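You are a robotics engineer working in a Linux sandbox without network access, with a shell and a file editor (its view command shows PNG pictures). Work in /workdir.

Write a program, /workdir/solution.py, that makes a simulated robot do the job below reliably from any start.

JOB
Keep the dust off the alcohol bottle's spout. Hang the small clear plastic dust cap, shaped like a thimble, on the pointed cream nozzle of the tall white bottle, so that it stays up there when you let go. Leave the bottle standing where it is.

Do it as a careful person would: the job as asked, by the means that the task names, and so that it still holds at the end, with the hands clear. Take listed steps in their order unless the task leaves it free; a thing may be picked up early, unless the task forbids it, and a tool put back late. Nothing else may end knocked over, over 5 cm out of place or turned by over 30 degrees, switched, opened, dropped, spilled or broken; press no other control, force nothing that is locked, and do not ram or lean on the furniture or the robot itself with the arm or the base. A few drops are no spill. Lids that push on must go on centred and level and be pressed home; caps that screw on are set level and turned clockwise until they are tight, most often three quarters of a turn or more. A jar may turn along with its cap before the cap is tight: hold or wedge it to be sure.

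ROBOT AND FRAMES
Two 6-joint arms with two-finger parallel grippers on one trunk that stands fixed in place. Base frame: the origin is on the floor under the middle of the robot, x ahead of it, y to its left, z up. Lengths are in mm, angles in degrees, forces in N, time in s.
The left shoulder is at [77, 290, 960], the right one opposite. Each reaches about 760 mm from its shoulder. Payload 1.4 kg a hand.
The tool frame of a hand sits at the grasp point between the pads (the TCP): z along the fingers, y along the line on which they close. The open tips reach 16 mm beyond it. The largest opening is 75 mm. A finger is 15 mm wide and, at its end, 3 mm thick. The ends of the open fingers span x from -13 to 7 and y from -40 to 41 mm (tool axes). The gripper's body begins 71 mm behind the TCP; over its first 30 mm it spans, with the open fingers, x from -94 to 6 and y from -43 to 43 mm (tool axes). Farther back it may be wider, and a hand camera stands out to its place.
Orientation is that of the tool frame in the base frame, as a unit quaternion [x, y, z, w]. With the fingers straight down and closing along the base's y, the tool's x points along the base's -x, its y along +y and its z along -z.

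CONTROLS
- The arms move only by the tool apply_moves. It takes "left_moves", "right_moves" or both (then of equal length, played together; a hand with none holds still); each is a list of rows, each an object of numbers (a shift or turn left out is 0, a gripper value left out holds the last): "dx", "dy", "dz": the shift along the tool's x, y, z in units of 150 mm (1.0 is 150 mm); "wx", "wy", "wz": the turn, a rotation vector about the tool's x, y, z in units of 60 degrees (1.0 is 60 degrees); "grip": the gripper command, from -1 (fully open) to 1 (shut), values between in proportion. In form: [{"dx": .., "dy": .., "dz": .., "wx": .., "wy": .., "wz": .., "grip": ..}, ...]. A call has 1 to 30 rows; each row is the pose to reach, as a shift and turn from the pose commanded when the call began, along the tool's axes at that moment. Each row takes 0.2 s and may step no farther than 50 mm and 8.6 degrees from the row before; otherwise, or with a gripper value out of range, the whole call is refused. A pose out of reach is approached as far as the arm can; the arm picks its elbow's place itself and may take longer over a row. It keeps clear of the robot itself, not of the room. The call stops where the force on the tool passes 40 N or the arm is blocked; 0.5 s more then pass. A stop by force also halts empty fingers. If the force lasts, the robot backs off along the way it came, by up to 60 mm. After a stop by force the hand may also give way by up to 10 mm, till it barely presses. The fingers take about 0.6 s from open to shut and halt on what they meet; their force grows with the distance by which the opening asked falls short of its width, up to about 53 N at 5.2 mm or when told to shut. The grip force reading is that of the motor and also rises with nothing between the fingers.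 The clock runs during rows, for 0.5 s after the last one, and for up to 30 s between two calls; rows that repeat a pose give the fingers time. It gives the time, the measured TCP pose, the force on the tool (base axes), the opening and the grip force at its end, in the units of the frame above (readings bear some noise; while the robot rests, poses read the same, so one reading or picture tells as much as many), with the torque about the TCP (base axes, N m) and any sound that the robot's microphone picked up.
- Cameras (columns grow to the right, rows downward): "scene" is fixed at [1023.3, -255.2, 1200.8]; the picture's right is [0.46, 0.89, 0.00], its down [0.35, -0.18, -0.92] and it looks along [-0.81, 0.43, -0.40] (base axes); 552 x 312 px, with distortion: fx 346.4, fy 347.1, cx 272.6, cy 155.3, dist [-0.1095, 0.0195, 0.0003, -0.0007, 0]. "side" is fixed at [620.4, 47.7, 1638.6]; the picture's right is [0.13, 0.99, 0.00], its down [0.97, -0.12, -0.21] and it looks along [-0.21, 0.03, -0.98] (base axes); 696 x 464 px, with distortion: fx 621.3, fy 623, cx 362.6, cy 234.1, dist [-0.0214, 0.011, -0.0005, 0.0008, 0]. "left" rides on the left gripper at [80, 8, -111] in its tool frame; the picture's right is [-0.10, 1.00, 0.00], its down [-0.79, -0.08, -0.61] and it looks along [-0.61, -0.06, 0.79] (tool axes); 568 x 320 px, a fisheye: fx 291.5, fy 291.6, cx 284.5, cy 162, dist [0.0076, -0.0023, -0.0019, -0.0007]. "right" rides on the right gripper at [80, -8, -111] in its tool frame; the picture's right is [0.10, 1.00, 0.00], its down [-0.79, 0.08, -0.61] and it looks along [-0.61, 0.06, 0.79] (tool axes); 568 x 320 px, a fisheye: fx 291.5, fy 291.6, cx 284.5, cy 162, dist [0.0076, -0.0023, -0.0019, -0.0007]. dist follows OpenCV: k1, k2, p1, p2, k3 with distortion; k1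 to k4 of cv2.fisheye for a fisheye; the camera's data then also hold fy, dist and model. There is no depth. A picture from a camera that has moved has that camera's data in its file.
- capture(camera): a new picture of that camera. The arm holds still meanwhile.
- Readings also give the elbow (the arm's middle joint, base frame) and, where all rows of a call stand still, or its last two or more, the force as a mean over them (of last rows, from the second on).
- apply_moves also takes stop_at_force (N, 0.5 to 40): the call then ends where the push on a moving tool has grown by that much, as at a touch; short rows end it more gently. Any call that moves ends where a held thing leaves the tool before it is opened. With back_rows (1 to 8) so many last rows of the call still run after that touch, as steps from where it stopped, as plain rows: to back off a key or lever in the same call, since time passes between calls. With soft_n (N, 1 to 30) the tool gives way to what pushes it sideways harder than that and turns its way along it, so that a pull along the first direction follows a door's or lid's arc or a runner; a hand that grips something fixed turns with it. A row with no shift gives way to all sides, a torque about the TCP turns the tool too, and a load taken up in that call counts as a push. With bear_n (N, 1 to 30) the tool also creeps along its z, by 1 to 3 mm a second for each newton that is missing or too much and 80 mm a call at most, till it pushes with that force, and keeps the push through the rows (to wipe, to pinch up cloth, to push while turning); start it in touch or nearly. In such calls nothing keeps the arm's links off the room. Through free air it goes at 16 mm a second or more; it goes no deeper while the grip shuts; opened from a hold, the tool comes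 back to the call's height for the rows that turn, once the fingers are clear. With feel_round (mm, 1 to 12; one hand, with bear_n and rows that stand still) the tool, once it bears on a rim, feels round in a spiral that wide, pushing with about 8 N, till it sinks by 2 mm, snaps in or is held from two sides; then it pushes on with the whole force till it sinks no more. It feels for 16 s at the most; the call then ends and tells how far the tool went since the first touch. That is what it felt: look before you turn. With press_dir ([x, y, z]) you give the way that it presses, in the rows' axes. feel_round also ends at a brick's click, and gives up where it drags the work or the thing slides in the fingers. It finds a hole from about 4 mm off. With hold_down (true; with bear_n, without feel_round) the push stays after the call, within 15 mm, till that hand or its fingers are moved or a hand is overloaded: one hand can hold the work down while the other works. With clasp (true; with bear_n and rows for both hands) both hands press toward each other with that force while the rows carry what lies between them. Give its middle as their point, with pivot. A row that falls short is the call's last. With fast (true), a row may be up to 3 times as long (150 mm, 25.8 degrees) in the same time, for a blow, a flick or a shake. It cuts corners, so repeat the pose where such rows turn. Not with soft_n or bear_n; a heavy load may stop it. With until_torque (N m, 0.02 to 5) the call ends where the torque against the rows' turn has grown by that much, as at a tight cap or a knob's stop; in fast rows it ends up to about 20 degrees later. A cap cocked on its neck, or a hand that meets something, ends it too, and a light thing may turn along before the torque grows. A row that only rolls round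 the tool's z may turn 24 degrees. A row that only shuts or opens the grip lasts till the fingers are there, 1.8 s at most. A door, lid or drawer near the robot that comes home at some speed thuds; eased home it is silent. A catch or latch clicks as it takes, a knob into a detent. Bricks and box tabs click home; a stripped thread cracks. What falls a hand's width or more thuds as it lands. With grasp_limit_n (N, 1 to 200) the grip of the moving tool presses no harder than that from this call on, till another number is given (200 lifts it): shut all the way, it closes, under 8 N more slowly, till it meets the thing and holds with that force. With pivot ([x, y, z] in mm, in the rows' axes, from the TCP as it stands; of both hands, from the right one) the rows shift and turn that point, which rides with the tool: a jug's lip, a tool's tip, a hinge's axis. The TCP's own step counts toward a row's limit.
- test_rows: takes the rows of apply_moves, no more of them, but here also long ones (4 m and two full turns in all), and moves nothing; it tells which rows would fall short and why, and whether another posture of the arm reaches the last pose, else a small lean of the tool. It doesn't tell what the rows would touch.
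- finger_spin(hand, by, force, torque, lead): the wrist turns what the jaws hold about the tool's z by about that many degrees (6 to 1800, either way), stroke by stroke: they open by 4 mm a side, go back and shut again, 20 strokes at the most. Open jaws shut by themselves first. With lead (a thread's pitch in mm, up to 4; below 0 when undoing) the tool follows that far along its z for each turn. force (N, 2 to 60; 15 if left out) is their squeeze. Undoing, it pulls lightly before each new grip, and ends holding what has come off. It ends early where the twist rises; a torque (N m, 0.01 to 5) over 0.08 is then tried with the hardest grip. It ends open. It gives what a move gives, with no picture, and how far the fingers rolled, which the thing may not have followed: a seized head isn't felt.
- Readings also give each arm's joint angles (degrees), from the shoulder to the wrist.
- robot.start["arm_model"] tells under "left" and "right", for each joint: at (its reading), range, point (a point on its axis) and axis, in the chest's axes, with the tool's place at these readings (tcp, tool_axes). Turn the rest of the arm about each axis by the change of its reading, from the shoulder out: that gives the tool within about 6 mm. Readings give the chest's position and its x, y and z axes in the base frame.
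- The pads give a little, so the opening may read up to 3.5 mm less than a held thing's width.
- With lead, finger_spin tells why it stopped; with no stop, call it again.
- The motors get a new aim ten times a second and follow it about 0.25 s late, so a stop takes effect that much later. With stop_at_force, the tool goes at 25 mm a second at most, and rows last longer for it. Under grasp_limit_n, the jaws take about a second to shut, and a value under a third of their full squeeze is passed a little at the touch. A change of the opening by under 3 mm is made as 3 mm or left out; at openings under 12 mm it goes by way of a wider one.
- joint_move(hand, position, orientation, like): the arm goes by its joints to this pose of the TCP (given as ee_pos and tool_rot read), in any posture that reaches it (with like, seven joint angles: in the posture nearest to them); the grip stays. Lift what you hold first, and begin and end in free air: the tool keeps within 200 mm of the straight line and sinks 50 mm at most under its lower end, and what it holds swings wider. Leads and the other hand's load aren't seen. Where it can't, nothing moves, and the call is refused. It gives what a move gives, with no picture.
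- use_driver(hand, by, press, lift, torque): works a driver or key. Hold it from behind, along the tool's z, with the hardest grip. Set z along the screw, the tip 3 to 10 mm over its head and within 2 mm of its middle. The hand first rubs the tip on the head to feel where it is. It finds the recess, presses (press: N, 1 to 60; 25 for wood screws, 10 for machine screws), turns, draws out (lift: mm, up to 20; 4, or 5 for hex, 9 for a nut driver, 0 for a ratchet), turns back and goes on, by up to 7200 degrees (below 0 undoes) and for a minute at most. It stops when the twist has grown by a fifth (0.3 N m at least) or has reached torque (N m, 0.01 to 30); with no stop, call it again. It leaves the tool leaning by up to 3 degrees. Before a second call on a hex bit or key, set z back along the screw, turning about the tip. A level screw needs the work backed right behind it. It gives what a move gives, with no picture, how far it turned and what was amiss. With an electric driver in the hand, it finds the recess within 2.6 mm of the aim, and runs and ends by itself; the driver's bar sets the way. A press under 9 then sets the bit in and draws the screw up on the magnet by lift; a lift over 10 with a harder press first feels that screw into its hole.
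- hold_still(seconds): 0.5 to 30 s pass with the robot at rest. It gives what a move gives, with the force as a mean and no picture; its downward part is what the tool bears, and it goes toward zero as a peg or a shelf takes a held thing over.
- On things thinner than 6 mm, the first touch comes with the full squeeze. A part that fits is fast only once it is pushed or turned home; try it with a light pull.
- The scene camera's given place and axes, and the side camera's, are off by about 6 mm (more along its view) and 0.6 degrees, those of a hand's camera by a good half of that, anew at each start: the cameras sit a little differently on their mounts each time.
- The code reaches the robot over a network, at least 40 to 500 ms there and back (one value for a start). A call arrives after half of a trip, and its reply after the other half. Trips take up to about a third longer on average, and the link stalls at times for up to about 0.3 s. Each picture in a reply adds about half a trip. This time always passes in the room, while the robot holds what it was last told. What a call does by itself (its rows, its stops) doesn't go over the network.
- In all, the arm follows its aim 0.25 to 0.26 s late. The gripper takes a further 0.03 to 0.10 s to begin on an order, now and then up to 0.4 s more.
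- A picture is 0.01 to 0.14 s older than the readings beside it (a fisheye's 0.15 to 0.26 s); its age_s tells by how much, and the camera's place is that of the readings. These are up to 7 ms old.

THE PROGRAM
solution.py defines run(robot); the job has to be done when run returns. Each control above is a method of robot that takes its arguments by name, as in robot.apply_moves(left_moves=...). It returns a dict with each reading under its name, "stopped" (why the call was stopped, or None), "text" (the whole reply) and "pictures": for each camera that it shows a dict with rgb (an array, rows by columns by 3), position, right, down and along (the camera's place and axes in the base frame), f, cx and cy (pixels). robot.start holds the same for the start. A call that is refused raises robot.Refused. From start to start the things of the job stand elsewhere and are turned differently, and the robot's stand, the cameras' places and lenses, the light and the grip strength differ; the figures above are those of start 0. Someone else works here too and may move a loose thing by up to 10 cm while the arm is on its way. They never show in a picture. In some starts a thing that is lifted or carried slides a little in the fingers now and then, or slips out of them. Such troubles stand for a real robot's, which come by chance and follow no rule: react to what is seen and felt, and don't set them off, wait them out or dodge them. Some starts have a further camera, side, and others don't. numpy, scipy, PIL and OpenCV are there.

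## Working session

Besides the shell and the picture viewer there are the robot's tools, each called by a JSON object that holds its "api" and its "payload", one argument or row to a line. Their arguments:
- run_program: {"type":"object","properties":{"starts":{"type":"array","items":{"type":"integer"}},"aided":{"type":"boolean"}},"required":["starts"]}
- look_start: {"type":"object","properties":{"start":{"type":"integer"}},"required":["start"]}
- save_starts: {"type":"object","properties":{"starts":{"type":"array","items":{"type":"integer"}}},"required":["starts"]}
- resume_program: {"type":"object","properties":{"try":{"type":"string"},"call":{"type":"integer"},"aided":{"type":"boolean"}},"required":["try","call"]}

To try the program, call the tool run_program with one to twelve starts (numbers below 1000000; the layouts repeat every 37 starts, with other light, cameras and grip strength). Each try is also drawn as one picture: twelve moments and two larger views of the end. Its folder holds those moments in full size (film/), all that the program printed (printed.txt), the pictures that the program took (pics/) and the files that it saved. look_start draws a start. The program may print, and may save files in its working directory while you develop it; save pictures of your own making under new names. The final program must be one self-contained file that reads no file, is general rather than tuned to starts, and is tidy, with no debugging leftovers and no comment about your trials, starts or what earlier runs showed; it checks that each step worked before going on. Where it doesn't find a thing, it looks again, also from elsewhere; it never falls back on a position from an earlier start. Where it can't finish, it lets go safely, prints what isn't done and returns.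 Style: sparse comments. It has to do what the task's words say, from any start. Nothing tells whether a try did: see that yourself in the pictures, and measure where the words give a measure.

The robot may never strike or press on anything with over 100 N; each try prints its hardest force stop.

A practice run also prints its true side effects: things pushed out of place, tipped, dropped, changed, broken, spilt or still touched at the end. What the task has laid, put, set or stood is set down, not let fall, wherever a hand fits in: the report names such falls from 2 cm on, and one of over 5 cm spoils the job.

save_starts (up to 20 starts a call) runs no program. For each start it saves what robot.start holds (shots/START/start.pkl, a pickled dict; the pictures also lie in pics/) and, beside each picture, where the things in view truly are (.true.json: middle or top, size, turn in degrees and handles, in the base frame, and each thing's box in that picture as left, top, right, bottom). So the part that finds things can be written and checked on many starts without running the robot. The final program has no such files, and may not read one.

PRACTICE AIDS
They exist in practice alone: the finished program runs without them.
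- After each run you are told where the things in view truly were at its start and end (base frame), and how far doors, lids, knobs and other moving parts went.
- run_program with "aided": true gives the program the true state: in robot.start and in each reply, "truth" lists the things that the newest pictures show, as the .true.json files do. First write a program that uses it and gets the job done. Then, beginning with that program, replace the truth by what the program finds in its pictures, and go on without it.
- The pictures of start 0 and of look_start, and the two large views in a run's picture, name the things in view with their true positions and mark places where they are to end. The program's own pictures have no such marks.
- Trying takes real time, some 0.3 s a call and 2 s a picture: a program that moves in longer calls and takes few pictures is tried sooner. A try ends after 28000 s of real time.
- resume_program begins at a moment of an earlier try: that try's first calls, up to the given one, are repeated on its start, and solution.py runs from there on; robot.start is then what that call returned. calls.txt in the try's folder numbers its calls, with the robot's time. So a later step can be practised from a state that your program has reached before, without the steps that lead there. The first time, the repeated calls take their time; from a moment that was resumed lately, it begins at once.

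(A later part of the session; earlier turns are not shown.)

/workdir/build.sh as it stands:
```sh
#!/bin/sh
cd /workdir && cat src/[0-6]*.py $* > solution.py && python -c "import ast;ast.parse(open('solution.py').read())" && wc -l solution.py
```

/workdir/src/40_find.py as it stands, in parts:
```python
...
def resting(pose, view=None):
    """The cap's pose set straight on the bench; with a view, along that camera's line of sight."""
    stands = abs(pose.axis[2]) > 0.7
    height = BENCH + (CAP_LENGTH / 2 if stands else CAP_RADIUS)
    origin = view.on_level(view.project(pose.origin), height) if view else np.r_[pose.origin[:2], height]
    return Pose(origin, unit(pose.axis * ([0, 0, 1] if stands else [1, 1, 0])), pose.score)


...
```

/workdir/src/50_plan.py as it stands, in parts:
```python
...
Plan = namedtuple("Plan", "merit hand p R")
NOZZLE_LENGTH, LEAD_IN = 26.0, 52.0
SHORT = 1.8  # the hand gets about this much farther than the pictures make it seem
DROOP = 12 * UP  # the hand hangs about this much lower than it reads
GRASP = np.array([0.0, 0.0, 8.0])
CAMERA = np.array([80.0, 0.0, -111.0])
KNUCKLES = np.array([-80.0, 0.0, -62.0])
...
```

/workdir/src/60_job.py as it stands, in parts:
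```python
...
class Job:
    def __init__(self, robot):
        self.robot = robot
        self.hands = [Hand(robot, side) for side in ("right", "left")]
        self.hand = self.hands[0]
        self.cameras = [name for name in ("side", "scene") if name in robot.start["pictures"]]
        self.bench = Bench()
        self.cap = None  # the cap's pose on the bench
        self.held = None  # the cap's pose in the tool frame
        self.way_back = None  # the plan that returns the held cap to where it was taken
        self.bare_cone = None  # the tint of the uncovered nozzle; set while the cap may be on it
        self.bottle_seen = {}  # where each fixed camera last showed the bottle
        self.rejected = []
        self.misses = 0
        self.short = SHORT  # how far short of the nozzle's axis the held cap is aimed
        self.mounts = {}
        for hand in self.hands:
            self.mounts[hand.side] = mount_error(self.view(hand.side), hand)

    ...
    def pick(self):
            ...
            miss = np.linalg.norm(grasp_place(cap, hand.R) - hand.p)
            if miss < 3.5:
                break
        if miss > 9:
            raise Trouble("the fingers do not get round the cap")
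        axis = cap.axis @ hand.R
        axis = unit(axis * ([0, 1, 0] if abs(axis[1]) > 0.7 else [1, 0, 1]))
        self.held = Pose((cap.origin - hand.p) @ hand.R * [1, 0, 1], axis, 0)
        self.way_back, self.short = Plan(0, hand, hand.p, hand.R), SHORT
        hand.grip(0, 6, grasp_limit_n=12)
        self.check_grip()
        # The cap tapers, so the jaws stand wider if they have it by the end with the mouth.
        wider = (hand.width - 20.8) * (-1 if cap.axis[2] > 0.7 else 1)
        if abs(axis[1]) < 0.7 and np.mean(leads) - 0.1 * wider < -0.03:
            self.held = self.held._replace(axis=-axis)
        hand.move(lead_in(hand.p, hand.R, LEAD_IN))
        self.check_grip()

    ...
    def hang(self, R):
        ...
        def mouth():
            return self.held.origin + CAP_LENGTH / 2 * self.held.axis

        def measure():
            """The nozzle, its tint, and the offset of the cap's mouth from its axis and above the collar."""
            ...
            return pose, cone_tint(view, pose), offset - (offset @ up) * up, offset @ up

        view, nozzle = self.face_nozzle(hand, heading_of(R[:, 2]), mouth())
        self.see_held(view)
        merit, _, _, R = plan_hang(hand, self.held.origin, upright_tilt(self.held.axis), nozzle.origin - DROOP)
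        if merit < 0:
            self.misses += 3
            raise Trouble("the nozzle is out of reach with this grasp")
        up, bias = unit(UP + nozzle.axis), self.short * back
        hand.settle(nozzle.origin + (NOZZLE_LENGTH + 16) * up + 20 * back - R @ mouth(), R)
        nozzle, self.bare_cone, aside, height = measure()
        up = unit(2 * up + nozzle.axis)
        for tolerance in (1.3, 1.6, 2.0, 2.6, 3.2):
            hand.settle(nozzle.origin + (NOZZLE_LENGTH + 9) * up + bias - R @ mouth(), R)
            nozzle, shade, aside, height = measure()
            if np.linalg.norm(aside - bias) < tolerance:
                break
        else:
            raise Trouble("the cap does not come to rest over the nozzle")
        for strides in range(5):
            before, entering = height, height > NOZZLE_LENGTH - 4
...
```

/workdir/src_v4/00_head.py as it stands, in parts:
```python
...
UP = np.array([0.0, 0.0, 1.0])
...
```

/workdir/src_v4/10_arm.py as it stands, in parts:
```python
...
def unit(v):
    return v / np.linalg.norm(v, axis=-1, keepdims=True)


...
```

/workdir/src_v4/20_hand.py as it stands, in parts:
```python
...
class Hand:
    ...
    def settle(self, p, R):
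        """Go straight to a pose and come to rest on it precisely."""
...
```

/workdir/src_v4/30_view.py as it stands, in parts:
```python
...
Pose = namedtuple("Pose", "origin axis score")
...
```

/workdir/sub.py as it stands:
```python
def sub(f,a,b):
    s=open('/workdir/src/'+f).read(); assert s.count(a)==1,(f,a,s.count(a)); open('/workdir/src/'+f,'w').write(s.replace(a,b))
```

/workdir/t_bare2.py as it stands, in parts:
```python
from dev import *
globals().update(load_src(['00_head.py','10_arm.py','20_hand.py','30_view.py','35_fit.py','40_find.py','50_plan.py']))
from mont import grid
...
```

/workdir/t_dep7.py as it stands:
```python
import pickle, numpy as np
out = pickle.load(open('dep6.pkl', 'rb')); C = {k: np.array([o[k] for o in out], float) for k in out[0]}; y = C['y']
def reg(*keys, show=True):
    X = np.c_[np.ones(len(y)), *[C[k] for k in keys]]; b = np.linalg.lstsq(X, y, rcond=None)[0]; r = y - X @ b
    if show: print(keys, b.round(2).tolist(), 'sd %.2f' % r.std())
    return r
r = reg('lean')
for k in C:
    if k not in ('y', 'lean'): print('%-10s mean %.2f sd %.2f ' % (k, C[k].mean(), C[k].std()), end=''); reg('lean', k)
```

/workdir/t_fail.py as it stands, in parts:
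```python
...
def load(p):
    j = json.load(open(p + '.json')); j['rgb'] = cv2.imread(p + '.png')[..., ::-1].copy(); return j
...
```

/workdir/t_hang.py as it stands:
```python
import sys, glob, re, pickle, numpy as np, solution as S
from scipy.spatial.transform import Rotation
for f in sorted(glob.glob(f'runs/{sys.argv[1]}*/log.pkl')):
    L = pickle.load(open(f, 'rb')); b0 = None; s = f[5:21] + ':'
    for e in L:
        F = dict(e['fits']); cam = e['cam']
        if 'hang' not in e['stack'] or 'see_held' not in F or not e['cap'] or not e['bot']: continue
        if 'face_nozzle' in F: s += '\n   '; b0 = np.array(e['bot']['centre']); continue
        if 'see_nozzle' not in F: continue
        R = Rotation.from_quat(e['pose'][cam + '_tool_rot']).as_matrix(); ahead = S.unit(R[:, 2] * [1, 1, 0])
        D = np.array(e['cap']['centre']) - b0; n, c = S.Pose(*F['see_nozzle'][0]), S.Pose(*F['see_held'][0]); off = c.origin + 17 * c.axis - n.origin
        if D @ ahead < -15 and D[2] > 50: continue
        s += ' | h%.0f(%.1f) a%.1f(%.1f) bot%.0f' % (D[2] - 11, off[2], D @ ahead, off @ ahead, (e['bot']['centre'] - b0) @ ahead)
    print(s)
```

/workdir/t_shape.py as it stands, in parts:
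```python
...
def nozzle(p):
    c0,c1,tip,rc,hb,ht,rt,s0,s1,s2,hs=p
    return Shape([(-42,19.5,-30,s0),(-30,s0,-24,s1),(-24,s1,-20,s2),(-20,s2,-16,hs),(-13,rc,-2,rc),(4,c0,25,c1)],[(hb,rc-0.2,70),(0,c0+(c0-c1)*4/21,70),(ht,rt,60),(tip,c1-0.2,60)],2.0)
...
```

```bash
cd /workdir && export OMP_NUM_THREADS=1 && cat >> t_dep7.py <<'E'
print()
reg('pickdroop'); reg('droop'); reg('pickdroop', 'droop'); r = reg('pickdroop')
for k in C:
    if k not in ('y', 'pickdroop'):
        if reg('pickdroop', k, show=False).std() < r.std() - 0.03: reg('pickdroop', k)
r = reg('pickdroop', 'cs')
for k in C:
    if k not in ('y', 'pickdroop', 'cs'):
        if reg('pickdroop', 'cs', k, show=False).std() < r.std() - 0.03: reg('pickdroop', 'cs', k)
r = reg('pickdroop')
for i in np.argsort(r): print('%5.1f' % r[i], ' '.join('%s %.2f' % (k, C[k][i]) if k in ('cs', 'capscore') else '%s %.1f' % (k, C[k][i]) for k in ('y', 'run', 'layout', 'left', 'lean', 'droop', 'pickdroop', 'cs', 'capscore', 'capfree', 'ring', 'ttilt', 'width', 'head'))) if abs(r[i]) > 1.8 else 0
E
python t_dep7.py | sed -n '27,$p'
```

```text
slid       mean -0.10 sd 0.99 ('lean', 'slid') [1.68, -0.71, 0.34] sd 1.94
ttilt      mean 3.26 sd 2.16 ('lean', 'ttilt') [1.04, -0.64, 0.16] sd 1.94

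('pickdroop',) [-0.22, 0.22] sd 1.68
('droop',) [-0.27, 0.21] sd 1.92
('pickdroop', 'droop') [0.01, 0.45, -0.25] sd 1.58
('pickdroop',) [-0.22, 0.22] sd 1.68
('pickdroop', 'start') [0.43, 0.22, -0.0] sd 1.61
('pickdroop', 'droop') [0.01, 0.45, -0.25] sd 1.58
('pickdroop', 'h12') [-0.3, 0.22, -0.45] sd 1.60
('pickdroop', 'cs') [7.69, 0.18, -10.14] sd 1.39
('pickdroop', 'width') [63.3, 0.23, -3.11] sd 1.55
('pickdroop', 'head') [-0.4, 0.23, 0.25] sd 1.63
('pickdroop', 'body') [-0.36, 0.24, -0.11] sd 1.64
('pickdroop', 'head2') [-0.33, 0.23, 0.68] sd 1.62
('pickdroop', 'capfree') [-0.85, 0.23, 0.18] sd 1.64
('pickdroop', 'trackring') [0.22, 0.24, 0.79] sd 1.47
('pickdroop', 'tshift') [0.39, 0.18, 0.43] sd 1.63
('pickdroop', 'cs') [7.69, 0.18, -10.14] sd 1.39
('pickdroop', 'cs', 'start') [7.88, 0.18, -9.72, -0.0] sd 1.34
('pickdroop', 'cs', 'droop') [8.14, 0.41, -10.41, -0.27] sd 1.25
('pickdroop', 'cs', 'h12') [7.1, 0.18, -9.46, -0.31] sd 1.34
('pickdroop', 'cs', 'sharp') [12.72, 0.18, -10.97, 2.29] sd 1.33
('pickdroop', 'cs', 'left') [7.57, 0.16, -10.79, 0.9] sd 1.34
('pickdroop', 'cs', 'width') [41.3, 0.19, -8.81, -1.69] sd 1.35
('pickdroop', 'cs', 'body') [7.57, 0.19, -10.17, -0.11] sd 1.34
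('pickdroop', 'cs', 'trackring') [7.12, 0.2, -8.94, 0.66] sd 1.22
('pickdroop', 'cs', 'tshift') [8.58, 0.13, -10.39, 0.48] sd 1.32
('pickdroop',) [-0.22, 0.22] sd 1.68
 -4.3 y -4.5 run 30.0 layout 34.0 left 1.0 lean 5.4 droop 2.0 pickdroop -0.2 cs 0.81 capscore 0.89 capfree 3.4 ring -1.0 ttilt 1.0 width 20.8 head -0.3
 -2.8 y -0.4 run 32.0 layout 3.0 left 0.0 lean -1.3 droop 16.3 pickdroop 11.8 cs 0.89 capscore 0.79 capfree -0.8 ring 10.6 ttilt 4.0 width 20.7 head 3.9
 -2.8 y 2.0 run 28.0 layout 10.0 left 1.0 lean -7.0 droop 22.2 pickdroop 22.4 cs 0.75 capscore 0.96 capfree 2.4 ring -1.1 ttilt 4.0 width 20.5 head -0.8
 -2.6 y -4.1 run 39.0 layout 4.0 left 0.0 lean 3.8 droop -0.6 pickdroop -5.6 cs 0.64 capscore 0.78 capfree 4.8 ring 6.3 ttilt 2.0 width 20.8 head 1.8
 -2.6 y -1.6 run 32.0 layout 32.0 left 1.0 lean -1.3 droop 6.9 pickdroop 5.5 cs 0.81 capscore 0.93 capfree 1.7 ring 2.2 ttilt 3.0 width 20.8 head -3.2
 -2.5 y -0.2 run 28.0 layout 36.0 left 1.0 lean -0.1 droop 12.8 pickdroop 11.1 cs 0.91 capscore 0.90 capfree 2.0 ring 1.6 ttilt 1.0 width 20.4 head 0.8
 -2.2 y 0.3 run 35.0 layout 33.0 left 1.0 lean -0.3 droop 11.7 pickdroop 11.9 cs 0.84 capscore 0.99 capfree 3.4 ring 0.9 ttilt 6.0 width 20.5 head -0.2
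 -2.2 y -0.2 run 29.0 layout 19.0 left 1.0 lean -0.6 droop 9.0 pickdroop 9.9 cs 0.93 capscore 0.88 capfree 0.4 ring 0.9 ttilt 2.0 width 20.8 head -0.2
 -2.2 y -1.4 run 30.0 layout 6.0 left 1.0 lean 2.5 droop 5.8 pickdroop 4.6 cs 0.72 capscore 0.71 capfree 4.6 ring -0.4 ttilt 2.0 width 20.5 head -2.1
 -2.1 y 0.0 run 35.0 layout 27.0 left 1.0 lean 1.8 droop 11.3 pickdroop 10.6 cs 0.75 capscore 0.96 capfree 4.9 ring 1.8 ttilt 8.0 width 20.3 head -1.5
  2.1 y 2.5 run 29.0 layout 31.0 left 1.0 lean 1.2 droop 2.9 pickdroop 2.8 cs 0.70 capscore 0.85 capfree 5.8 ring 2.7 ttilt 1.0 width 20.1 head -0.5
  2.3 y 3.9 run 38.0 layout 12.0 left 1.0 lean -0.0 droop 7.1 pickdroop 8.0 cs 0.73 capscore 0.95 capfree 3.9 ring 1.6 ttilt 3.0 width 20.5 head -1.0
  2.5 y 5.6 run 34.0 layout 18.0 left 1.0 lean -1.9 droop 12.8 pickdroop 15.1 cs 0.62 capscore 0.90 capfree 5.9 ring 0.4 ttilt 5.0 width 20.7 head 1.5
  2.6 y 1.2 run 29.0 layout 11.0 left 0.0 lean 3.9 droop -2.9 pickdroop -5.7 cs 0.72 capscore 0.81 capfree 3.5 ring 5.5 ttilt 3.0 width 20.1 head 2.8
  2.7 y 5.2 run 25.0 layout 21.0 left 1.0 lean -0.8 droop 10.9 pickdroop 12.1 cs 0.52 capscore 0.91 capfree 0.6 ring -0.6 ttilt 3.0 width 20.3 head 1.0
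  2.7 y 1.5 run 30.0 layout 0.0 left 1.0 lean 5.1 droop -7.2 pickdroop -4.7 cs 0.67 capscore 0.98 capfree 3.9 ring 2.6 ttilt 1.0 width 20.3 head 0.7
  3.6 y 5.1 run 39.0 layout 12.0 left 1.0 lean -0.8 droop 7.0 pickdroop 7.6 cs 0.75 capscore 0.93 capfree 3.7 ring 0.7 ttilt 3.0 width 20.6 head 1.1
```

```bash
cd /workdir && export OMP_NUM_THREADS=1 && python t_dep4.py && cat > t_dep8.py <<'E'
import pickle, numpy as np, solution as S
out = pickle.load(open('dep4.pkl', 'rb')); T = []
for r in out:
    rows = r['rows']; hov = [k for k, w in enumerate(rows) if w['D'][2] > 47 and np.linalg.norm(w['D'][:2]) < 12.5 and k > 1]
    if not hov or not r['pick']: continue
    k = hov[0]; w = rows[k]; ahead = S.unit(w['R'][:, 2] * [1, 1, 0]); side = np.cross(S.UP, ahead)
    n, c = S.Pose(*w['n']), S.Pose(*w['c']); off = c.origin - n.origin; pk = r['pick']; cp = S.Pose(*pk['cap']); pa = S.unit(pk['R'][:, 2] * [1, 1, 0])
    if cp.axis[2] > -0.9: continue
    T.append(dict(y=w['D'] @ ahead - off @ ahead, ys=w['D'] @ side - off @ side, lean=np.mean([np.degrees(x['n'][1] @ ahead) for x in rows[:2]]), leans=np.mean([np.degrees(x['n'][1] @ side) for x in rows[:2]]),
                  plean=-np.degrees(cp.axis @ pa), pleans=-np.degrees(cp.axis @ np.cross(S.UP, pa)), pickdroop=cp.origin[2] - 767, droop=n.origin[2] - S.COLLAR, clean=np.degrees(c.axis @ ahead), ttilt=w['tilt']))
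C = {k: np.array([o[k] for o in T], float) for k in T[0]}
def reg(y, *keys):
    X = np.c_[np.ones(len(T)), *[C[k] for k in keys]]; b = np.linalg.lstsq(X, C[y], rcond=None)[0]; print(y, keys, b.round(2).tolist(), 'sd %.2f' % (C[y] - X @ b).std())
print(len(T))
for ks in ((), ('lean',), ('plean',), ('pickdroop',), ('plean', 'lean'), ('plean', 'pickdroop'), ('pickdroop', 'clean')): reg('y', *ks)
for ks in ((), ('leans',), ('pleans',)): reg('ys', *ks)
reg('plean', 'pickdroop'); reg('lean', 'droop'); reg('lean', 'plean'); reg('droop', 'pickdroop')
E
python t_dep8.py
```

```text
62
62
y () [0.72] sd 2.58
y ('lean',) [1.62, -0.69] sd 1.95
y ('plean',) [-0.34, -0.81] sd 1.84
y ('pickdroop',) [-0.22, 0.23] sd 1.66
y ('plean', 'lean') [0.29, -0.58, -0.25] sd 1.81
y ('plean', 'pickdroop') [-0.29, -0.17, 0.19] sd 1.65
y ('pickdroop', 'clean') [-0.22, 0.23, -0.2] sd 1.65
ys () [-0.73] sd 1.80
ys ('leans',) [-0.38, -0.9] sd 0.46
ys ('pleans',) [-0.03, -0.92] sd 0.53
plean ('pickdroop',) [-0.38, -0.22] sd 1.12
lean ('droop',) [2.47, -0.25] sd 1.40
lean ('plean',) [2.49, 0.91] sd 1.38
droop ('pickdroop',) [0.99, 0.89] sd 2.30
```

```bash
cd /workdir && export OMP_NUM_THREADS=1 && python - <<'E'
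from sub import sub
sub('60_job.py', '''        self.short = SHORT  # how far short of the nozzle's axis the held cap is aimed
''', '''        self.pitch = 0.0  # how much farther the hand pointed down than it read when it took the cap, in radians
        self.short = SHORT  # how far short of the nozzle's axis the held cap is aimed
''')
sub('60_job.py', '''        self.way_back, self.short = Plan(0, hand, hand.p, hand.R), SHORT
''', '''        self.way_back, self.short = Plan(0, hand, hand.p, hand.R), SHORT
        self.pitch = (cap.origin - resting(cap).origin)[2] / SAG_LEVER
''')
sub('60_job.py', '''        up, bias = unit(UP + nozzle.axis), self.short * back
''', '''        # To a sagging hand, upright things lean toward it; the nozzle's outline shows only its sideways lean well.
        up, bias = unit(nozzle.axis + (self.pitch - nozzle.axis @ back) * back), self.short * back
''')
sub('60_job.py', '''        up = unit(2 * up + nozzle.axis)
''', '')
sub('50_plan.py', '''SHORT = 1.8  # the hand gets about this much farther than the pictures make it seem
''', '''SHORT = 1.1  # the hand creeps about this far ahead on its way down
''')
sub('50_plan.py', '''DROOP = 12 * UP  # the hand hangs about this much lower than it reads
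''', '''DROOP = 12 * UP  # the hand hangs about this much lower than it reads
SAG_LEVER = 235.0  # it does so by pitching about a point this far behind the fingertips
''')
E
./build.sh src/90_dev.py; sed -n '/def hang/,/def is_hung/p' src/60_job.py; python -c "
print([l + 37 * k for l, k in ((18, 6001), (8, 6002), (12, 6003), (23, 6004), (4, 6005), (15, 6006), (34, 6007), (21, 6008))])"
```

```text
1171 solution.py
    def hang(self, R):
        hand = self.hand
        back = unit(-R[:, 2] * [1, 1, 0])

        def mouth():
            return self.held.origin + CAP_LENGTH / 2 * self.held.axis

        def measure():
            """The nozzle, its tint, and the offset of the cap's mouth from its axis and above the collar."""
            view = self.view()
            self.see_held(view)
            pose = NOZZLE.fit(view, nozzle.origin, nozzle.axis, [4, 4, 5], 4)
            if pose.score < 0.58 * max(NOZZLE.share_shown(view, pose), 0.5):
                raise Trouble("lost sight of the nozzle")
            if (R @ self.held.axis)[2] > -0.92:
                raise Trouble("the cap has turned in the fingers")
            offset = hand.p + hand.R @ mouth() - pose.origin
            return pose, cone_tint(view, pose), offset - (offset @ up) * up, offset @ up

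        view, nozzle = self.face_nozzle(hand, heading_of(R[:, 2]), mouth())
        self.see_held(view)
        merit, _, _, R = plan_hang(hand, self.held.origin, upright_tilt(self.held.axis), nozzle.origin - DROOP)
        if merit < 0:
            self.misses += 3
            raise Trouble("the nozzle is out of reach with this grasp")
        # To a sagging hand, upright things lean toward it; the nozzle's outline shows only its sideways lean well.
        up, bias = unit(nozzle.axis + (self.pitch - nozzle.axis @ back) * back), self.short * back
        hand.settle(nozzle.origin + (NOZZLE_LENGTH + 16) * up + 20 * back - R @ mouth(), R)
        nozzle, self.bare_cone, aside, height = measure()
        for tolerance in (1.3, 1.6, 2.0, 2.6, 3.2):
            hand.settle(nozzle.origin + (NOZZLE_LENGTH + 9) * up + bias - R @ mouth(), R)
            nozzle, shade, aside, height = measure()
            if np.linalg.norm(aside - bias) < tolerance:
                break
        else:
            raise Trouble("the cap does not come to rest over the nozzle")
        for strides in range(5):
            before, entering = height, height > NOZZLE_LENGTH - 4
            stride = 7 if entering and strides else np.clip(height + 1, 8, 20)  # the rim may have met the tip
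            hand.move(hand.aim[0] - hand.sag + 0.7 * (bias - aside) * entering - stride * UP, step=3)
            nozzle, shade, aside, height = measure()
            if height < 5 or before - height < 3 or np.linalg.norm(aside - bias) > 8:
                break
        # A nozzle inside the cap is seen through one wall; one before it through none, one behind it through two.
        walls = (shade - self.bare_cone) / WALL_TINT
        if height > 11 or np.linalg.norm(aside - bias) > 8 or abs(walls - 1) > 0.52:
            # A tip that the rim rests on shows below the middle of the mouth if that is the near side of the rim.
            above_tip = height - NOZZLE_LENGTH
            too_far = above_tip > 0.4 * aside @ back if above_tip > -6 else walls < 1
            self.short += 5 if too_far else -5
            self.misses += 1
            raise Trouble("the cap did not go onto the nozzle")
        self.let_go(45 * back + 14 * UP)

    def is_hung(self):
[222055, 222082, 222123, 222171, 222189, 222237, 222293, 222317]
```

```bash
cd /workdir && export OMP_NUM_THREADS=1 && python - <<'E'
from sub import sub
sub('60_job.py', '''        # To a sagging hand, upright things lean toward it; the nozzle's outline shows only its sideways lean well.
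        up, bias = unit(nozzle.axis + (self.pitch - nozzle.axis @ back) * back), self.short * back
        hand.settle(nozzle.origin + (NOZZLE_LENGTH + 16) * up + 20 * back - R @ mouth(), R)
        nozzle, self.bare_cone, aside, height = measure()
''', '''        up, bias = UP, self.short * back
        hand.settle(nozzle.origin + (NOZZLE_LENGTH + 16) * up + 20 * back - R @ mouth(), R)
        nozzle, self.bare_cone, _, _ = measure()
        # To a sagging hand, upright things lean toward it; the nozzle's outline shows only its sideways lean well.
        up = unit(nozzle.axis + (self.pitch - nozzle.axis @ back) * back)
''')
E
./build.sh src/90_dev.py
```

```text
1172 solution.py
```

{"api": "run_program", "payload": {
  "starts": [222055,222082,222123,222171,222189,222237,222293,222317],
  "aided": true
}}

```text
start 222055: the program ran to its end; ended at 162 s after 63 calls; force stops 0; side effects: none; picture: runs/040_start222055/film.png
truly, at the start (base frame, mm): clear dust cap middle [537.0, -70.0, 761.0], turned -90.0 degrees; alcohol bottle cap middle [542.0, 109.0, 868.0], turned 53.0 degrees; stencil case middle [462.0, 200.0, 754.0], turned -90.0 degrees; alcohol bottle middle [542.0, 109.0, 806.0], turned 53.0 degrees; plastic pry pick middle [495.0, 200.0, 753.0], turned -90.0 degrees; grey screwdriver middle [479.0, 293.0, 761.0], turned 125.0 degrees; flux syringe cap middle [479.0, 260.0, 762.0], turned 118.0 degrees; earpiece speaker middle [504.0, 248.0, 754.0], turned -89.0 degrees; flux syringe middle [512.0, 278.0, 762.0], turned 118.0 degrees; phone battery middle [567.0, 220.0, 760.0], turned -91.0 degrees; used wick piece middle [501.0, 336.0, 753.0], turned -90.0 degrees; toothbrush middle [475.0, 367.0, 758.0], turned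 129.0 degrees; opened phone middle [579.0, 218.0, 757.0], turned -91.0 degrees; steel dipping dish middle [655.0, -60.0, 764.0], turned -90.0 degrees; scrap shield middle [643.0, -253.0, 755.0], turned -120.0 degrees; scrap tin middle [655.0, -260.0, 768.0], turned -90.0 degrees
truly, at the end (base frame, mm): clear dust cap middle [542.0, 108.0, 879.0], turned 174.0 degrees; alcohol bottle cap middle [542.0, 109.0, 868.0], turned 54.0 degrees; grey screwdriver middle [479.0, 293.0, 761.0], turned 125.0 degrees; toothbrush middle [475.0, 367.0, 758.0], turned 129.0 degrees; flux syringe cap middle [479.0, 260.0, 762.0], turned 118.0 degrees; used wick piece middle [501.0, 336.0, 753.0], turned -90.0 degrees; flux syringe middle [512.0, 278.0, 762.0], turned 118.0 degrees; stencil case middle [462.0, 200.0, 754.0], turned -90.0 degrees; phone main board middle [495.0, 512.0, 773.0], turned -64.0 degrees; earpiece speaker middle [504.0, 248.0, 754.0], turned -89.0 degrees; crumpled tissue middle [550.0, 390.0, 760.0]; board holder middle [510.0, 523.0, 769.0], turned -64.0 degrees; steel spatula middle [558.0, 357.0, 755.0], turned 128.0 degrees; plastic pry pick middle [495.0, 200.0, 753.0], turned -90.0 degrees; soldering iron cord middle [441.0, 445.0, 687.0]; holder jaw middle [522.0, 529.0, 771.0], slid to -0.1 (shut -3.0, open 8.0)
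truly, parts that move: ring light thumbscrew turns from 0 (shut) to 360 (open) degrees: -0 at the start, -0 to -0 on the way, -0 at the end; plate temperature dial turns from 0 (shut) to 270 (open) degrees: 0 at the start, 0 to 0 on the way, 0 at the end; preheating plate switch turns from 0 (shut) to 44 (open) degrees: -0 at the start, -0 to -0 on the way, -0 at the end; tweezers arm turns from 0 (shut) to 3 (open) degrees: -0 at the start, -0 to -0 on the way, -0 at the end; holder jaw slides from -3 (shut) to 8 (open) mm: -0.1 at the start, -0.1 to -0.1 on the way, -0.1 at the end
The cap hangs on the nozzle.

start 222082: the program ran to its end; ended at 124 s after 61 calls; force stops 0; side effects: none; picture: runs/040_start222082/film.png
truly, at the start (base frame, mm): clear dust cap middle [587.0, -70.0, 761.0], turned -90.0 degrees; alcohol bottle cap middle [536.0, 107.0, 868.0], turned 44.0 degrees; alcohol bottle middle [536.0, 107.0, 806.0], turned 44.0 degrees; stencil case middle [512.0, 200.0, 754.0], turned -90.0 degrees; grey screwdriver middle [528.0, 293.0, 761.0], turned 125.0 degrees; plastic pry pick middle [545.0, 200.0, 753.0], turned -90.0 degrees; flux syringe cap middle [529.0, 260.0, 762.0], turned 118.0 degrees; earpiece speaker middle [554.0, 248.0, 754.0], turned -89.0 degrees; flux syringe middle [562.0, 278.0, 762.0], turned 118.0 degrees; phone battery middle [617.0, 220.0, 760.0], turned -91.0 degrees
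truly, at the end (base frame, mm): clear dust cap middle [536.0, 107.0, 879.0], turned -177.0 degrees; alcohol bottle cap middle [536.0, 107.0, 868.0], turned 44.0 degrees; grey screwdriver middle [528.0, 293.0, 761.0], turned 125.0 degrees; toothbrush middle [525.0, 367.0, 758.0], turned 129.0 degrees; solder offcut middle [534.0, 404.0, 753.0], turned -90.0 degrees; flux syringe cap middle [529.0, 260.0, 762.0], turned 118.0 degrees; soldering iron middle [471.0, 555.0, 764.0], turned 180.0 degrees; used wick piece middle [551.0, 336.0, 753.0], turned -90.0 degrees; stencil case middle [512.0, 200.0, 754.0], turned -90.0 degrees; flux syringe middle [562.0, 278.0, 762.0], turned 118.0 degrees; earpiece speaker middle [554.0, 248.0, 754.0], turned -89.0 degrees; soldering iron cord middle [491.0, 445.0, 687.0]; plastic pry pick middle [545.0, 200.0, 753.0], turned -90.0 degrees; crumpled tissue middle [600.0, 390.0, 760.0]; steel spatula middle [608.0, 357.0, 755.0], turned 128.0 degrees; alcohol bottle middle [536.0, 107.0, 806.0], turned 44.0 degrees
truly, parts that move: ring light thumbscrew turns from 0 (shut) to 360 (open) degrees: -0 at the start, -0 to -0 on the way, -0 at the end; zoom knob turns from 0 (shut) to 270 (open) degrees: 0 at the start, 0 to 0 on the way, 0 at the end; plate temperature dial turns from 0 (shut) to 270 (open) degrees: 0 at the start, 0 to 0 on the way, 0 at the end; preheating plate switch turns from 0 (shut) to 44 (open) degrees: -0 at the start, -0 to -0 on the way, -0 at the end
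The cap hangs on the nozzle.

start 222123: the program ran to its end; ended at 142 s after 62 calls; force stops 0; side effects: none; picture: runs/040_start222123/film.png
truly, at the start (base frame, mm): clear dust cap middle [587.0, -20.0, 761.0], turned -90.0 degrees; alcohol bottle cap middle [619.0, 141.0, 868.0], turned 148.0 degrees; stencil case middle [512.0, 250.0, 754.0], turned -90.0 degrees; grey screwdriver middle [529.0, 343.0, 761.0], turned 125.0 degrees; flux syringe cap middle [529.0, 310.0, 762.0], turned 118.0 degrees; plastic pry pick middle [545.0, 250.0, 753.0], turned -90.0 degrees; earpiece speaker middle [554.0, 298.0, 754.0], turned -89.0 degrees; alcohol bottle middle [619.0, 141.0, 806.0], turned 148.0 degrees; flux syringe middle [562.0, 328.0, 762.0], turned 118.0 degrees; toothbrush middle [525.0, 417.0, 758.0], turned 129.0 degrees; used wick piece middle [551.0, 386.0, 753.0], turned -90.0 degrees; phone battery middle [617.0, 270.0, 760.0], turned -91.0 degrees; opened phone middle [629.0, 268.0, 757.0], turned -91.0 degrees
truly, at the end (base frame, mm): clear dust cap middle [619.0, 141.0, 879.0], turned -166.0 degrees; alcohol bottle cap middle [619.0, 141.0, 868.0], turned 148.0 degrees; grey screwdriver middle [529.0, 343.0, 761.0], turned 125.0 degrees; flux syringe cap middle [529.0, 310.0, 762.0], turned 118.0 degrees; toothbrush middle [525.0, 417.0, 758.0], turned 129.0 degrees; stencil case middle [512.0, 250.0, 754.0], turned -90.0 degrees; used wick piece middle [551.0, 386.0, 753.0], turned -90.0 degrees; flux syringe middle [562.0, 328.0, 762.0], turned 118.0 degrees; earpiece speaker middle [554.0, 298.0, 754.0], turned -89.0 degrees; plastic pry pick middle [545.0, 250.0, 753.0], turned -90.0 degrees; soldering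 iron middle [471.0, 605.0, 764.0], turned 180.0 degrees; crumpled tissue middle [600.0, 440.0, 760.0]; steel spatula middle [608.0, 407.0, 755.0], turned 128.0 degrees; phone main board middle [545.0, 562.0, 773.0], turned -64.0 degrees; soldering iron cord middle [491.0, 495.0, 687.0]; board holder middle [560.0, 573.0, 769.0], turned -64.0 degrees
truly, parts that move: plate temperature dial turns from 0 (shut) to 270 (open) degrees: 0 at the start, 0 to 0 on the way, 0 at the end; preheating plate switch turns from 0 (shut) to 44 (open) degrees: -0 at the start, -0 to -0 on the way, -0 at the end; tweezers arm turns from 0 (shut) to 3 (open) degrees: -0 at the start, -0 to -0 on the way, -0 at the end
The cap hangs on the nozzle.

start 222171: the program ran to its end; ended at 144 s after 64 calls; force stops 0; side effects: none; picture: runs/040_start222171/film.png
truly, at the start (base frame, mm): clear dust cap middle [587.0, -120.0, 761.0], turned -90.0 degrees; alcohol bottle cap middle [650.0, 55.0, 868.0], turned 14.0 degrees; stencil case middle [512.0, 150.0, 754.0], turned -90.0 degrees; grey screwdriver middle [529.0, 243.0, 761.0], turned 125.0 degrees; flux syringe cap middle [529.0, 210.0, 762.0], turned 118.0 degrees; plastic pry pick middle [545.0, 150.0, 753.0], turned -90.0 degrees; earpiece speaker middle [554.0, 198.0, 754.0], turned -89.0 degrees; flux syringe middle [562.0, 228.0, 762.0], turned 118.0 degrees; toothbrush middle [525.0, 317.0, 758.0], turned 129.0 degrees; used wick piece middle [551.0, 286.0, 753.0], turned -90.0 degrees
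truly, at the end (base frame, mm): clear dust cap middle [650.0, 55.0, 879.0], turned -179.0 degrees; alcohol bottle cap middle [650.0, 55.0, 868.0], turned 14.0 degrees; soldering iron middle [471.0, 505.0, 764.0], turned 180.0 degrees; toothbrush middle [525.0, 317.0, 758.0], turned 129.0 degrees; grey screwdriver middle [529.0, 243.0, 761.0], turned 125.0 degrees; phone main board middle [545.0, 462.0, 773.0], turned -64.0 degrees; used wick piece middle [551.0, 286.0, 753.0], turned -90.0 degrees; board holder middle [560.0, 473.0, 769.0], turned -64.0 degrees; flux syringe cap middle [529.0, 210.0, 762.0], turned 118.0 degrees; holder jaw middle [572.0, 479.0, 771.0], slid to -0.1 (shut -3.0, open 8.0); soldering iron cord middle [491.0, 395.0, 687.0]; flux syringe middle [562.0, 228.0, 762.0], turned 118.0 degrees; crumpled tissue middle [600.0, 340.0, 760.0]; stencil case middle [512.0, 150.0, 754.0], turned -90.0 degrees; earpiece speaker middle [554.0, 198.0, 754.0], turned -89.0 degrees; steel spatula middle [608.0, 307.0, 755.0], turned 128.0 degrees
truly, parts that move: zoom knob turns from 0 (shut) to 270 (open) degrees: 0 at the start, 0 to 0 on the way, 0 at the end; ring light thumbscrew turns from 0 (shut) to 360 (open) degrees: -0 at the start, -0 to -0 on the way, -0 at the end; microscope head slides from -20 (shut) to 20 (open) mm: -0 at the start, -0 to -0 on the way, -0 at the end; holder jaw slides from -3 (shut) to 8 (open) mm: -0.1 at the start, -0.1 to -0.1 on the way, -0.1 at the end; plate temperature dial turns from 0 (shut) to 270 (open) degrees: 0 at the start, 0 to 0 on the way, 0 at the end; preheating plate switch turns from 0 (shut) to 44 (open) degrees: -0 at the start, -0 to -0 on the way, -0 at the end; tweezers arm turns from 0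 (shut) to 3 (open) degrees: -0 at the start, -0 to -0 on the way, -0 at the end
The cap hangs on the nozzle.

start 222189: the program ran to its end; ended at 127 s after 63 calls; force stops 0; side effects: none; picture: runs/040_start222189/film.png
truly, at the start (base frame, mm): clear dust cap middle [587.0, -70.0, 761.0], turned -90.0 degrees; alcohol bottle cap middle [523.0, 31.0, 868.0], turned 96.0 degrees; alcohol bottle middle [523.0, 31.0, 806.0], turned 96.0 degrees; stencil case middle [512.0, 200.0, 754.0], turned -90.0 degrees; plastic pry pick middle [545.0, 200.0, 753.0], turned -90.0 degrees; grey screwdriver middle [529.0, 293.0, 761.0], turned 125.0 degrees; flux syringe cap middle [529.0, 260.0, 762.0], turned 118.0 degrees; earpiece speaker middle [554.0, 248.0, 754.0], turned -89.0 degrees; flux syringe middle [562.0, 278.0, 762.0], turned 118.0 degrees
truly, at the end (base frame, mm): clear dust cap middle [524.0, 31.0, 879.0], turned 165.0 degrees; alcohol bottle cap middle [523.0, 31.0, 868.0], turned 96.0 degrees; grey screwdriver middle [529.0, 293.0, 761.0], turned 125.0 degrees; toothbrush middle [525.0, 367.0, 758.0], turned 129.0 degrees; flux syringe cap middle [529.0, 260.0, 762.0], turned 118.0 degrees; soldering iron middle [471.0, 555.0, 764.0], turned 180.0 degrees; used wick piece middle [551.0, 336.0, 753.0], turned -90.0 degrees; stencil case middle [512.0, 200.0, 754.0], turned -90.0 degrees; flux syringe middle [562.0, 278.0, 762.0], turned 118.0 degrees; ring light thumbscrew middle [539.0, 657.0, 971.0], turned to -0.0 degrees (shut 0.0, open 360.0); phone main board middle [545.0, 512.0, 773.0], turned -64.0 degrees; zoom knob middle [522.0, 677.0, 997.0], turned to 0.0 degrees (shut 0.0, open 270.0); earpiece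 speaker middle [554.0, 248.0, 754.0], turned -89.0 degrees; soldering iron cord middle [491.0, 445.0, 687.0]; board holder middle [560.0, 523.0, 769.0], turned -64.0 degrees; plastic pry pick middle [545.0, 200.0, 753.0], turned -90.0 degrees
truly, parts that move: ring light thumbscrew turns from 0 (shut) to 360 (open) degrees: -0 at the start, -0 to -0 on the way, -0 at the end; zoom knob turns from 0 (shut) to 270 (open) degrees: 0 at the start, 0 to 0 on the way, 0 at the end; plate temperature dial turns from 0 (shut) to 270 (open) degrees: 0 at the start, 0 to 0 on the way, 0 at the end; preheating plate switch turns from 0 (shut) to 44 (open) degrees: -0 at the start, -0 to -0 on the way, -0 at the end; tweezers arm turns from 0 (shut) to 3 (open) degrees: -0 at the start, -0 to -0 on the way, -0 at the end
The cap hangs on the nozzle.

start 222237: the program ran to its end; ended at 135 s after 69 calls; force stops 0; side effects: none; picture: runs/040_start222237/film.png
truly, at the start (base frame, mm): clear dust cap middle [537.0, -120.0, 761.0], turned -90.0 degrees; alcohol bottle cap middle [570.0, 0.0, 868.0], turned 137.0 degrees; stencil case middle [462.0, 150.0, 754.0], turned -90.0 degrees; grey screwdriver middle [479.0, 243.0, 761.0], turned 125.0 degrees; plastic pry pick middle [495.0, 150.0, 753.0], turned -90.0 degrees; flux syringe cap middle [479.0, 210.0, 762.0], turned 118.0 degrees; earpiece speaker middle [504.0, 198.0, 754.0], turned -89.0 degrees; alcohol bottle middle [570.0, 0.0, 806.0], turned 137.0 degrees; flux syringe middle [512.0, 228.0, 762.0], turned 118.0 degrees; phone battery middle [567.0, 170.0, 760.0], turned -91.0 degrees; used wick piece middle [501.0, 286.0, 753.0], turned -90.0 degrees; toothbrush middle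 [475.0, 317.0, 758.0], turned 129.0 degrees; opened phone middle [579.0, 168.0, 757.0], turned -91.0 degrees; scrap tin middle [655.0, -310.0, 768.0], turned -90.0 degrees; steel dipping dish middle [655.0, -110.0, 764.0], turned -90.0 degrees; flex cable middle [583.0, 239.0, 755.0], turned -90.0 degrees
truly, at the end (base frame, mm): clear dust cap middle [570.0, 0.0, 879.0], turned -170.0 degrees; alcohol bottle cap middle [570.0, 0.0, 868.0], turned 137.0 degrees; zoom knob middle [472.0, 627.0, 997.0], turned to 0.0 degrees (shut 0.0, open 270.0); soldering iron middle [421.0, 505.0, 764.0], turned 180.0 degrees; toothbrush middle [475.0, 317.0, 758.0], turned 129.0 degrees; phone main board middle [495.0, 462.0, 773.0], turned -64.0 degrees; grey screwdriver middle [479.0, 243.0, 761.0], turned 125.0 degrees; used wick piece middle [501.0, 286.0, 753.0], turned -90.0 degrees; board holder middle [510.0, 473.0, 769.0], turned -64.0 degrees; microscope head middle [512.0, 650.0, 1048.0], slid to -0.0 (shut -20.0, open 20.0); flux syringe cap middle [479.0, 210.0, 762.0], turned 118.0 degrees; solder wick spool middle [461.0, 555.0, 764.0], turned -90.0 degrees; crumpled tissue middle [550.0, 340.0, 760.0]; flux syringe middle [512.0, 228.0, 762.0], turned 118.0 degrees; soldering iron cord middle [441.0, 395.0, 687.0]; steel spatula middle [558.0, 307.0, 755.0], turned 128.0 degrees
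truly, parts that move: zoom knob turns from 0 (shut) to 270 (open) degrees: 0 at the start, 0 to 0 on the way, 0 at the end; microscope head slides from -20 (shut) to 20 (open) mm: -0 at the start, -0 to -0 on the way, -0 at the end; holder jaw slides from -3 (shut) to 8 (open) mm: -0.1 at the start, -0.1 to -0.1 on the way, -0.1 at the end; plate temperature dial turns from 0 (shut) to 270 (open) degrees: 0 at the start, 0 to 0 on the way, 0 at the end; preheating plate switch turns from 0 (shut) to 44 (open) degrees: -0 at the start, -0 to -0 on the way, -0 at the end; ring light thumbscrew turns from 0 (shut) to 360 (open) degrees: -0 at the start, -0 to -0 on the way, -0 at the end; tweezers arm turns from 0 (shut) to 3 (open) degrees: -0 at the start, -0 to -0 on the way, -0 at the end
The cap hangs on the nozzle.

start 222293: the program ran to its end; ended at 143 s after 67 calls; force stops 0; side effects: none; picture: runs/040_start222293/film.png
truly, at the start (base frame, mm): clear dust cap middle [537.0, -20.0, 761.0], turned -90.0 degrees; alcohol bottle cap middle [565.0, 168.0, 868.0], turned -44.0 degrees; stencil case middle [462.0, 250.0, 754.0], turned -90.0 degrees; plastic pry pick middle [495.0, 250.0, 753.0], turned -90.0 degrees; grey screwdriver middle [479.0, 343.0, 761.0], turned 125.0 degrees; flux syringe cap middle [479.0, 310.0, 762.0], turned 118.0 degrees; alcohol bottle middle [565.0, 168.0, 806.0], turned -44.0 degrees; earpiece speaker middle [504.0, 298.0, 754.0], turned -89.0 degrees; flux syringe middle [512.0, 328.0, 762.0], turned 118.0 degrees; phone battery middle [567.0, 270.0, 760.0], turned -91.0 degrees; used wick piece middle [501.0, 386.0, 753.0], turned -90.0 degrees; opened phone middle [579.0, 268.0, 757.0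], turned -91.0 degrees; toothbrush middle [475.0, 417.0, 758.0], turned 129.0 degrees; flex cable middle [583.0, 339.0, 755.0], turned -90.0 degrees; charging board middle [577.0, 364.0, 754.0], turned -90.0 degrees; steel spatula middle [558.0, 407.0, 755.0], turned 128.0 degrees
truly, at the end (base frame, mm): clear dust cap middle [565.0, 168.0, 879.0], turned -141.0 degrees; alcohol bottle cap middle [565.0, 168.0, 868.0], turned -44.0 degrees; grey screwdriver middle [479.0, 343.0, 761.0], turned 125.0 degrees; flux syringe cap middle [479.0, 310.0, 762.0], turned 118.0 degrees; toothbrush middle [475.0, 417.0, 758.0], turned 129.0 degrees; stencil case middle [462.0, 250.0, 754.0], turned -90.0 degrees; used wick piece middle [501.0, 386.0, 753.0], turned -90.0 degrees; flux syringe middle [512.0, 328.0, 762.0], turned 118.0 degrees; earpiece speaker middle [504.0, 298.0, 754.0], turned -89.0 degrees; plastic pry pick middle [495.0, 250.0, 753.0], turned -90.0 degrees; soldering iron middle [421.0, 605.0, 764.0], turned 180.0 degrees; steel spatula middle [558.0, 407.0, 755.0], turned 128.0 degrees; crumpled tissue middle [550.0, 440.0, 760.0]; phone main board middle [495.0, 562.0, 773.0], turned -64.0 degrees; charging board middle [577.0, 364.0, 754.0], turned -90.0 degrees; phone battery middle [567.0, 270.0, 760.0], turned -91.0 degrees
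truly, parts that move: plate temperature dial turns from 0 (shut) to 270 (open) degrees: 0 at the start, 0 to 0 on the way, 0 at the end; preheating plate switch turns from 0 (shut) to 44 (open) degrees: -0 at the start, -0 to -0 on the way, -0 at the end; tweezers arm turns from 0 (shut) to 3 (open) degrees: -0 at the start, -0 to -0 on the way, -0 at the end
The cap hangs on the nozzle.

start 222317: the program ran to its end; ended at 161 s after 66 calls; force stops 0; side effects: none; picture: runs/040_start222317/film.png
truly, at the start (base frame, mm): clear dust cap middle [637.0, -20.0, 761.0], turned -90.0 degrees; alcohol bottle cap middle [601.0, 130.0, 868.0], turned 169.0 degrees; alcohol bottle middle [601.0, 130.0, 806.0], turned 169.0 degrees; stencil case middle [562.0, 250.0, 754.0], turned -90.0 degrees; grey screwdriver middle [579.0, 343.0, 761.0], turned 125.0 degrees; flux syringe cap middle [579.0, 310.0, 762.0], turned 118.0 degrees; plastic pry pick middle [595.0, 250.0, 753.0], turned -90.0 degrees; earpiece speaker middle [604.0, 298.0, 754.0], turned -89.0 degrees
truly, at the end (base frame, mm): clear dust cap middle [601.0, 130.0, 879.0], turned -171.0 degrees; alcohol bottle cap middle [601.0, 130.0, 868.0], turned 169.0 degrees; grey screwdriver middle [579.0, 343.0, 761.0], turned 125.0 degrees; toothbrush middle [575.0, 417.0, 758.0], turned 129.0 degrees; flux syringe cap middle [579.0, 310.0, 762.0], turned 118.0 degrees; stencil case middle [562.0, 250.0, 754.0], turned -90.0 degrees; used wick piece middle [601.0, 386.0, 753.0], turned -90.0 degrees; flux syringe middle [612.0, 328.0, 762.0], turned 118.0 degrees; earpiece speaker middle [604.0, 298.0, 754.0], turned -89.0 degrees; soldering iron middle [521.0, 605.0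, 764.0], turned 180.0 degrees; plastic pry pick middle [595.0, 250.0, 753.0], turned -90.0 degrees; soldering iron cord middle [541.0, 495.0, 687.0]; phone main board middle [595.0, 562.0, 773.0], turned -64.0 degrees; alcohol bottle middle [601.0, 130.0, 806.0], turned 169.0 degrees; crumpled tissue middle [650.0, 440.0, 760.0]; steel spatula middle [658.0, 407.0, 755.0], turned 128.0 degrees
truly, parts that move: plate temperature dial turns from 0 (shut) to 270 (open) degrees: 0 at the start, 0 to 0 on the way, 0 at the end; preheating plate switch turns from 0 (shut) to 44 (open) degrees: -0 at the start, -0 to -0 on the way, -0 at the end
The cap hangs on the nozzle.
```

```bash
cd /workdir && OMP_NUM_THREADS=1 python t_hang.py 040
```

```text
040_start222055/:
    | h39(37.4) a-0.2(-4.4) bot0 | h36(34.0) a1.7(-2.0) bot0 | h24(22.5) a0.8(-2.2) bot0 | h18(17.2) a0.8(-1.9) bot0 | h1(0.9) a3.0(2.1) bot1
040_start222082/:
    | h37(35.2) a0.0(-3.7) bot0 | h27(25.4) a0.9(-1.3) bot0 | h20(17.3) a0.0(-1.1) bot0 | h1(-0.9) a0.9(0.1) bot0
040_start222123/:
    | h44(42.2) a-13.9(-17.1) bot0 | h37(36.5) a0.3(-3.3) bot0 | h27(26.7) a2.2(-0.6) bot0 | h20(19.1) a1.2(-0.9) bot0 | h1(0.4) a1.2(-0.3) bot0
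040_start222171/:
    | h38(36.1) a-4.1(-2.3) bot0 | h37(35.5) a-0.9(-0.1) bot0 | h27(26.0) a0.0(1.4) bot0 | h18(17.4) a-0.9(-0.9) bot0 | h2(1.0) a-0.9(-1.1) bot0
040_start222189/:
    | h35(33.4) a-2.8(-2.0) bot0 | h39(37.1) a-1.4(-0.5) bot0 | h28(26.7) a0.0(1.2) bot0 | h20(19.5) a-2.2(-1.7) bot0 | h2(0.9) a-1.4(-1.6) bot0
040_start222237/:
    | h39(37.8) a-23.6(-20.3) bot0 | h35(33.8) a-4.5(-2.0) bot0 | h36(34.3) a-2.4(-0.8) bot0 | h26(24.9) a-1.0(0.8) bot0 | h19(19.0) a-1.0(0.4) bot0 | h1(0.6) a-0.5(-0.7) bot1
040_start222293/:
    | h36(33.4) a1.5(1.0) bot0 | h39(35.5) a-1.0(0.6) bot0 | h38(34.0) a-2.9(-1.2) bot0 | h26(24.7) a-2.9(-2.7) bot0 | h20(19.0) a0.0(-0.2) bot0 | h1(-0.0) a1.0(0.9) bot1
040_start222317/:
    | h46(43.9) a-13.5(-17.2) bot0 | h35(33.6) a1.9(-1.0) bot0 | h36(34.3) a-1.6(-3.7) bot0 | h26(24.8) a-0.7(-3.0) bot0 | h18(18.1) a-0.7(-3.6) bot0 | h1(0.2) a1.5(0.7) bot0
```

```bash
cd /workdir && ./build.sh && awk 'length>120' solution.py | wc -l && grep -n "print\|open(\|pickle\|truth" solution.py; python -m pyflakes solution.py 2>&1 | head; cp solution.py sol_final_041.py; ls -d runs/*_start* shots/* | grep -E "931250|485878|238558|600183|414013|194035|830298|185392|492147|832792|397554|524726|190229|329905|623496|488269|846575|352575|711289|375475|734103|743654|683192|150632"
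```

```text
1101 solution.py
0
1087:            print(f"Setback: {trouble}.")
1098:            print(f"Setback while withdrawing: {trouble}.")
1101:    print("The cap hangs on the nozzle." if done else "Not done: the cap does not hang on the nozzle.")
python3.13: No module named pyflakes
```

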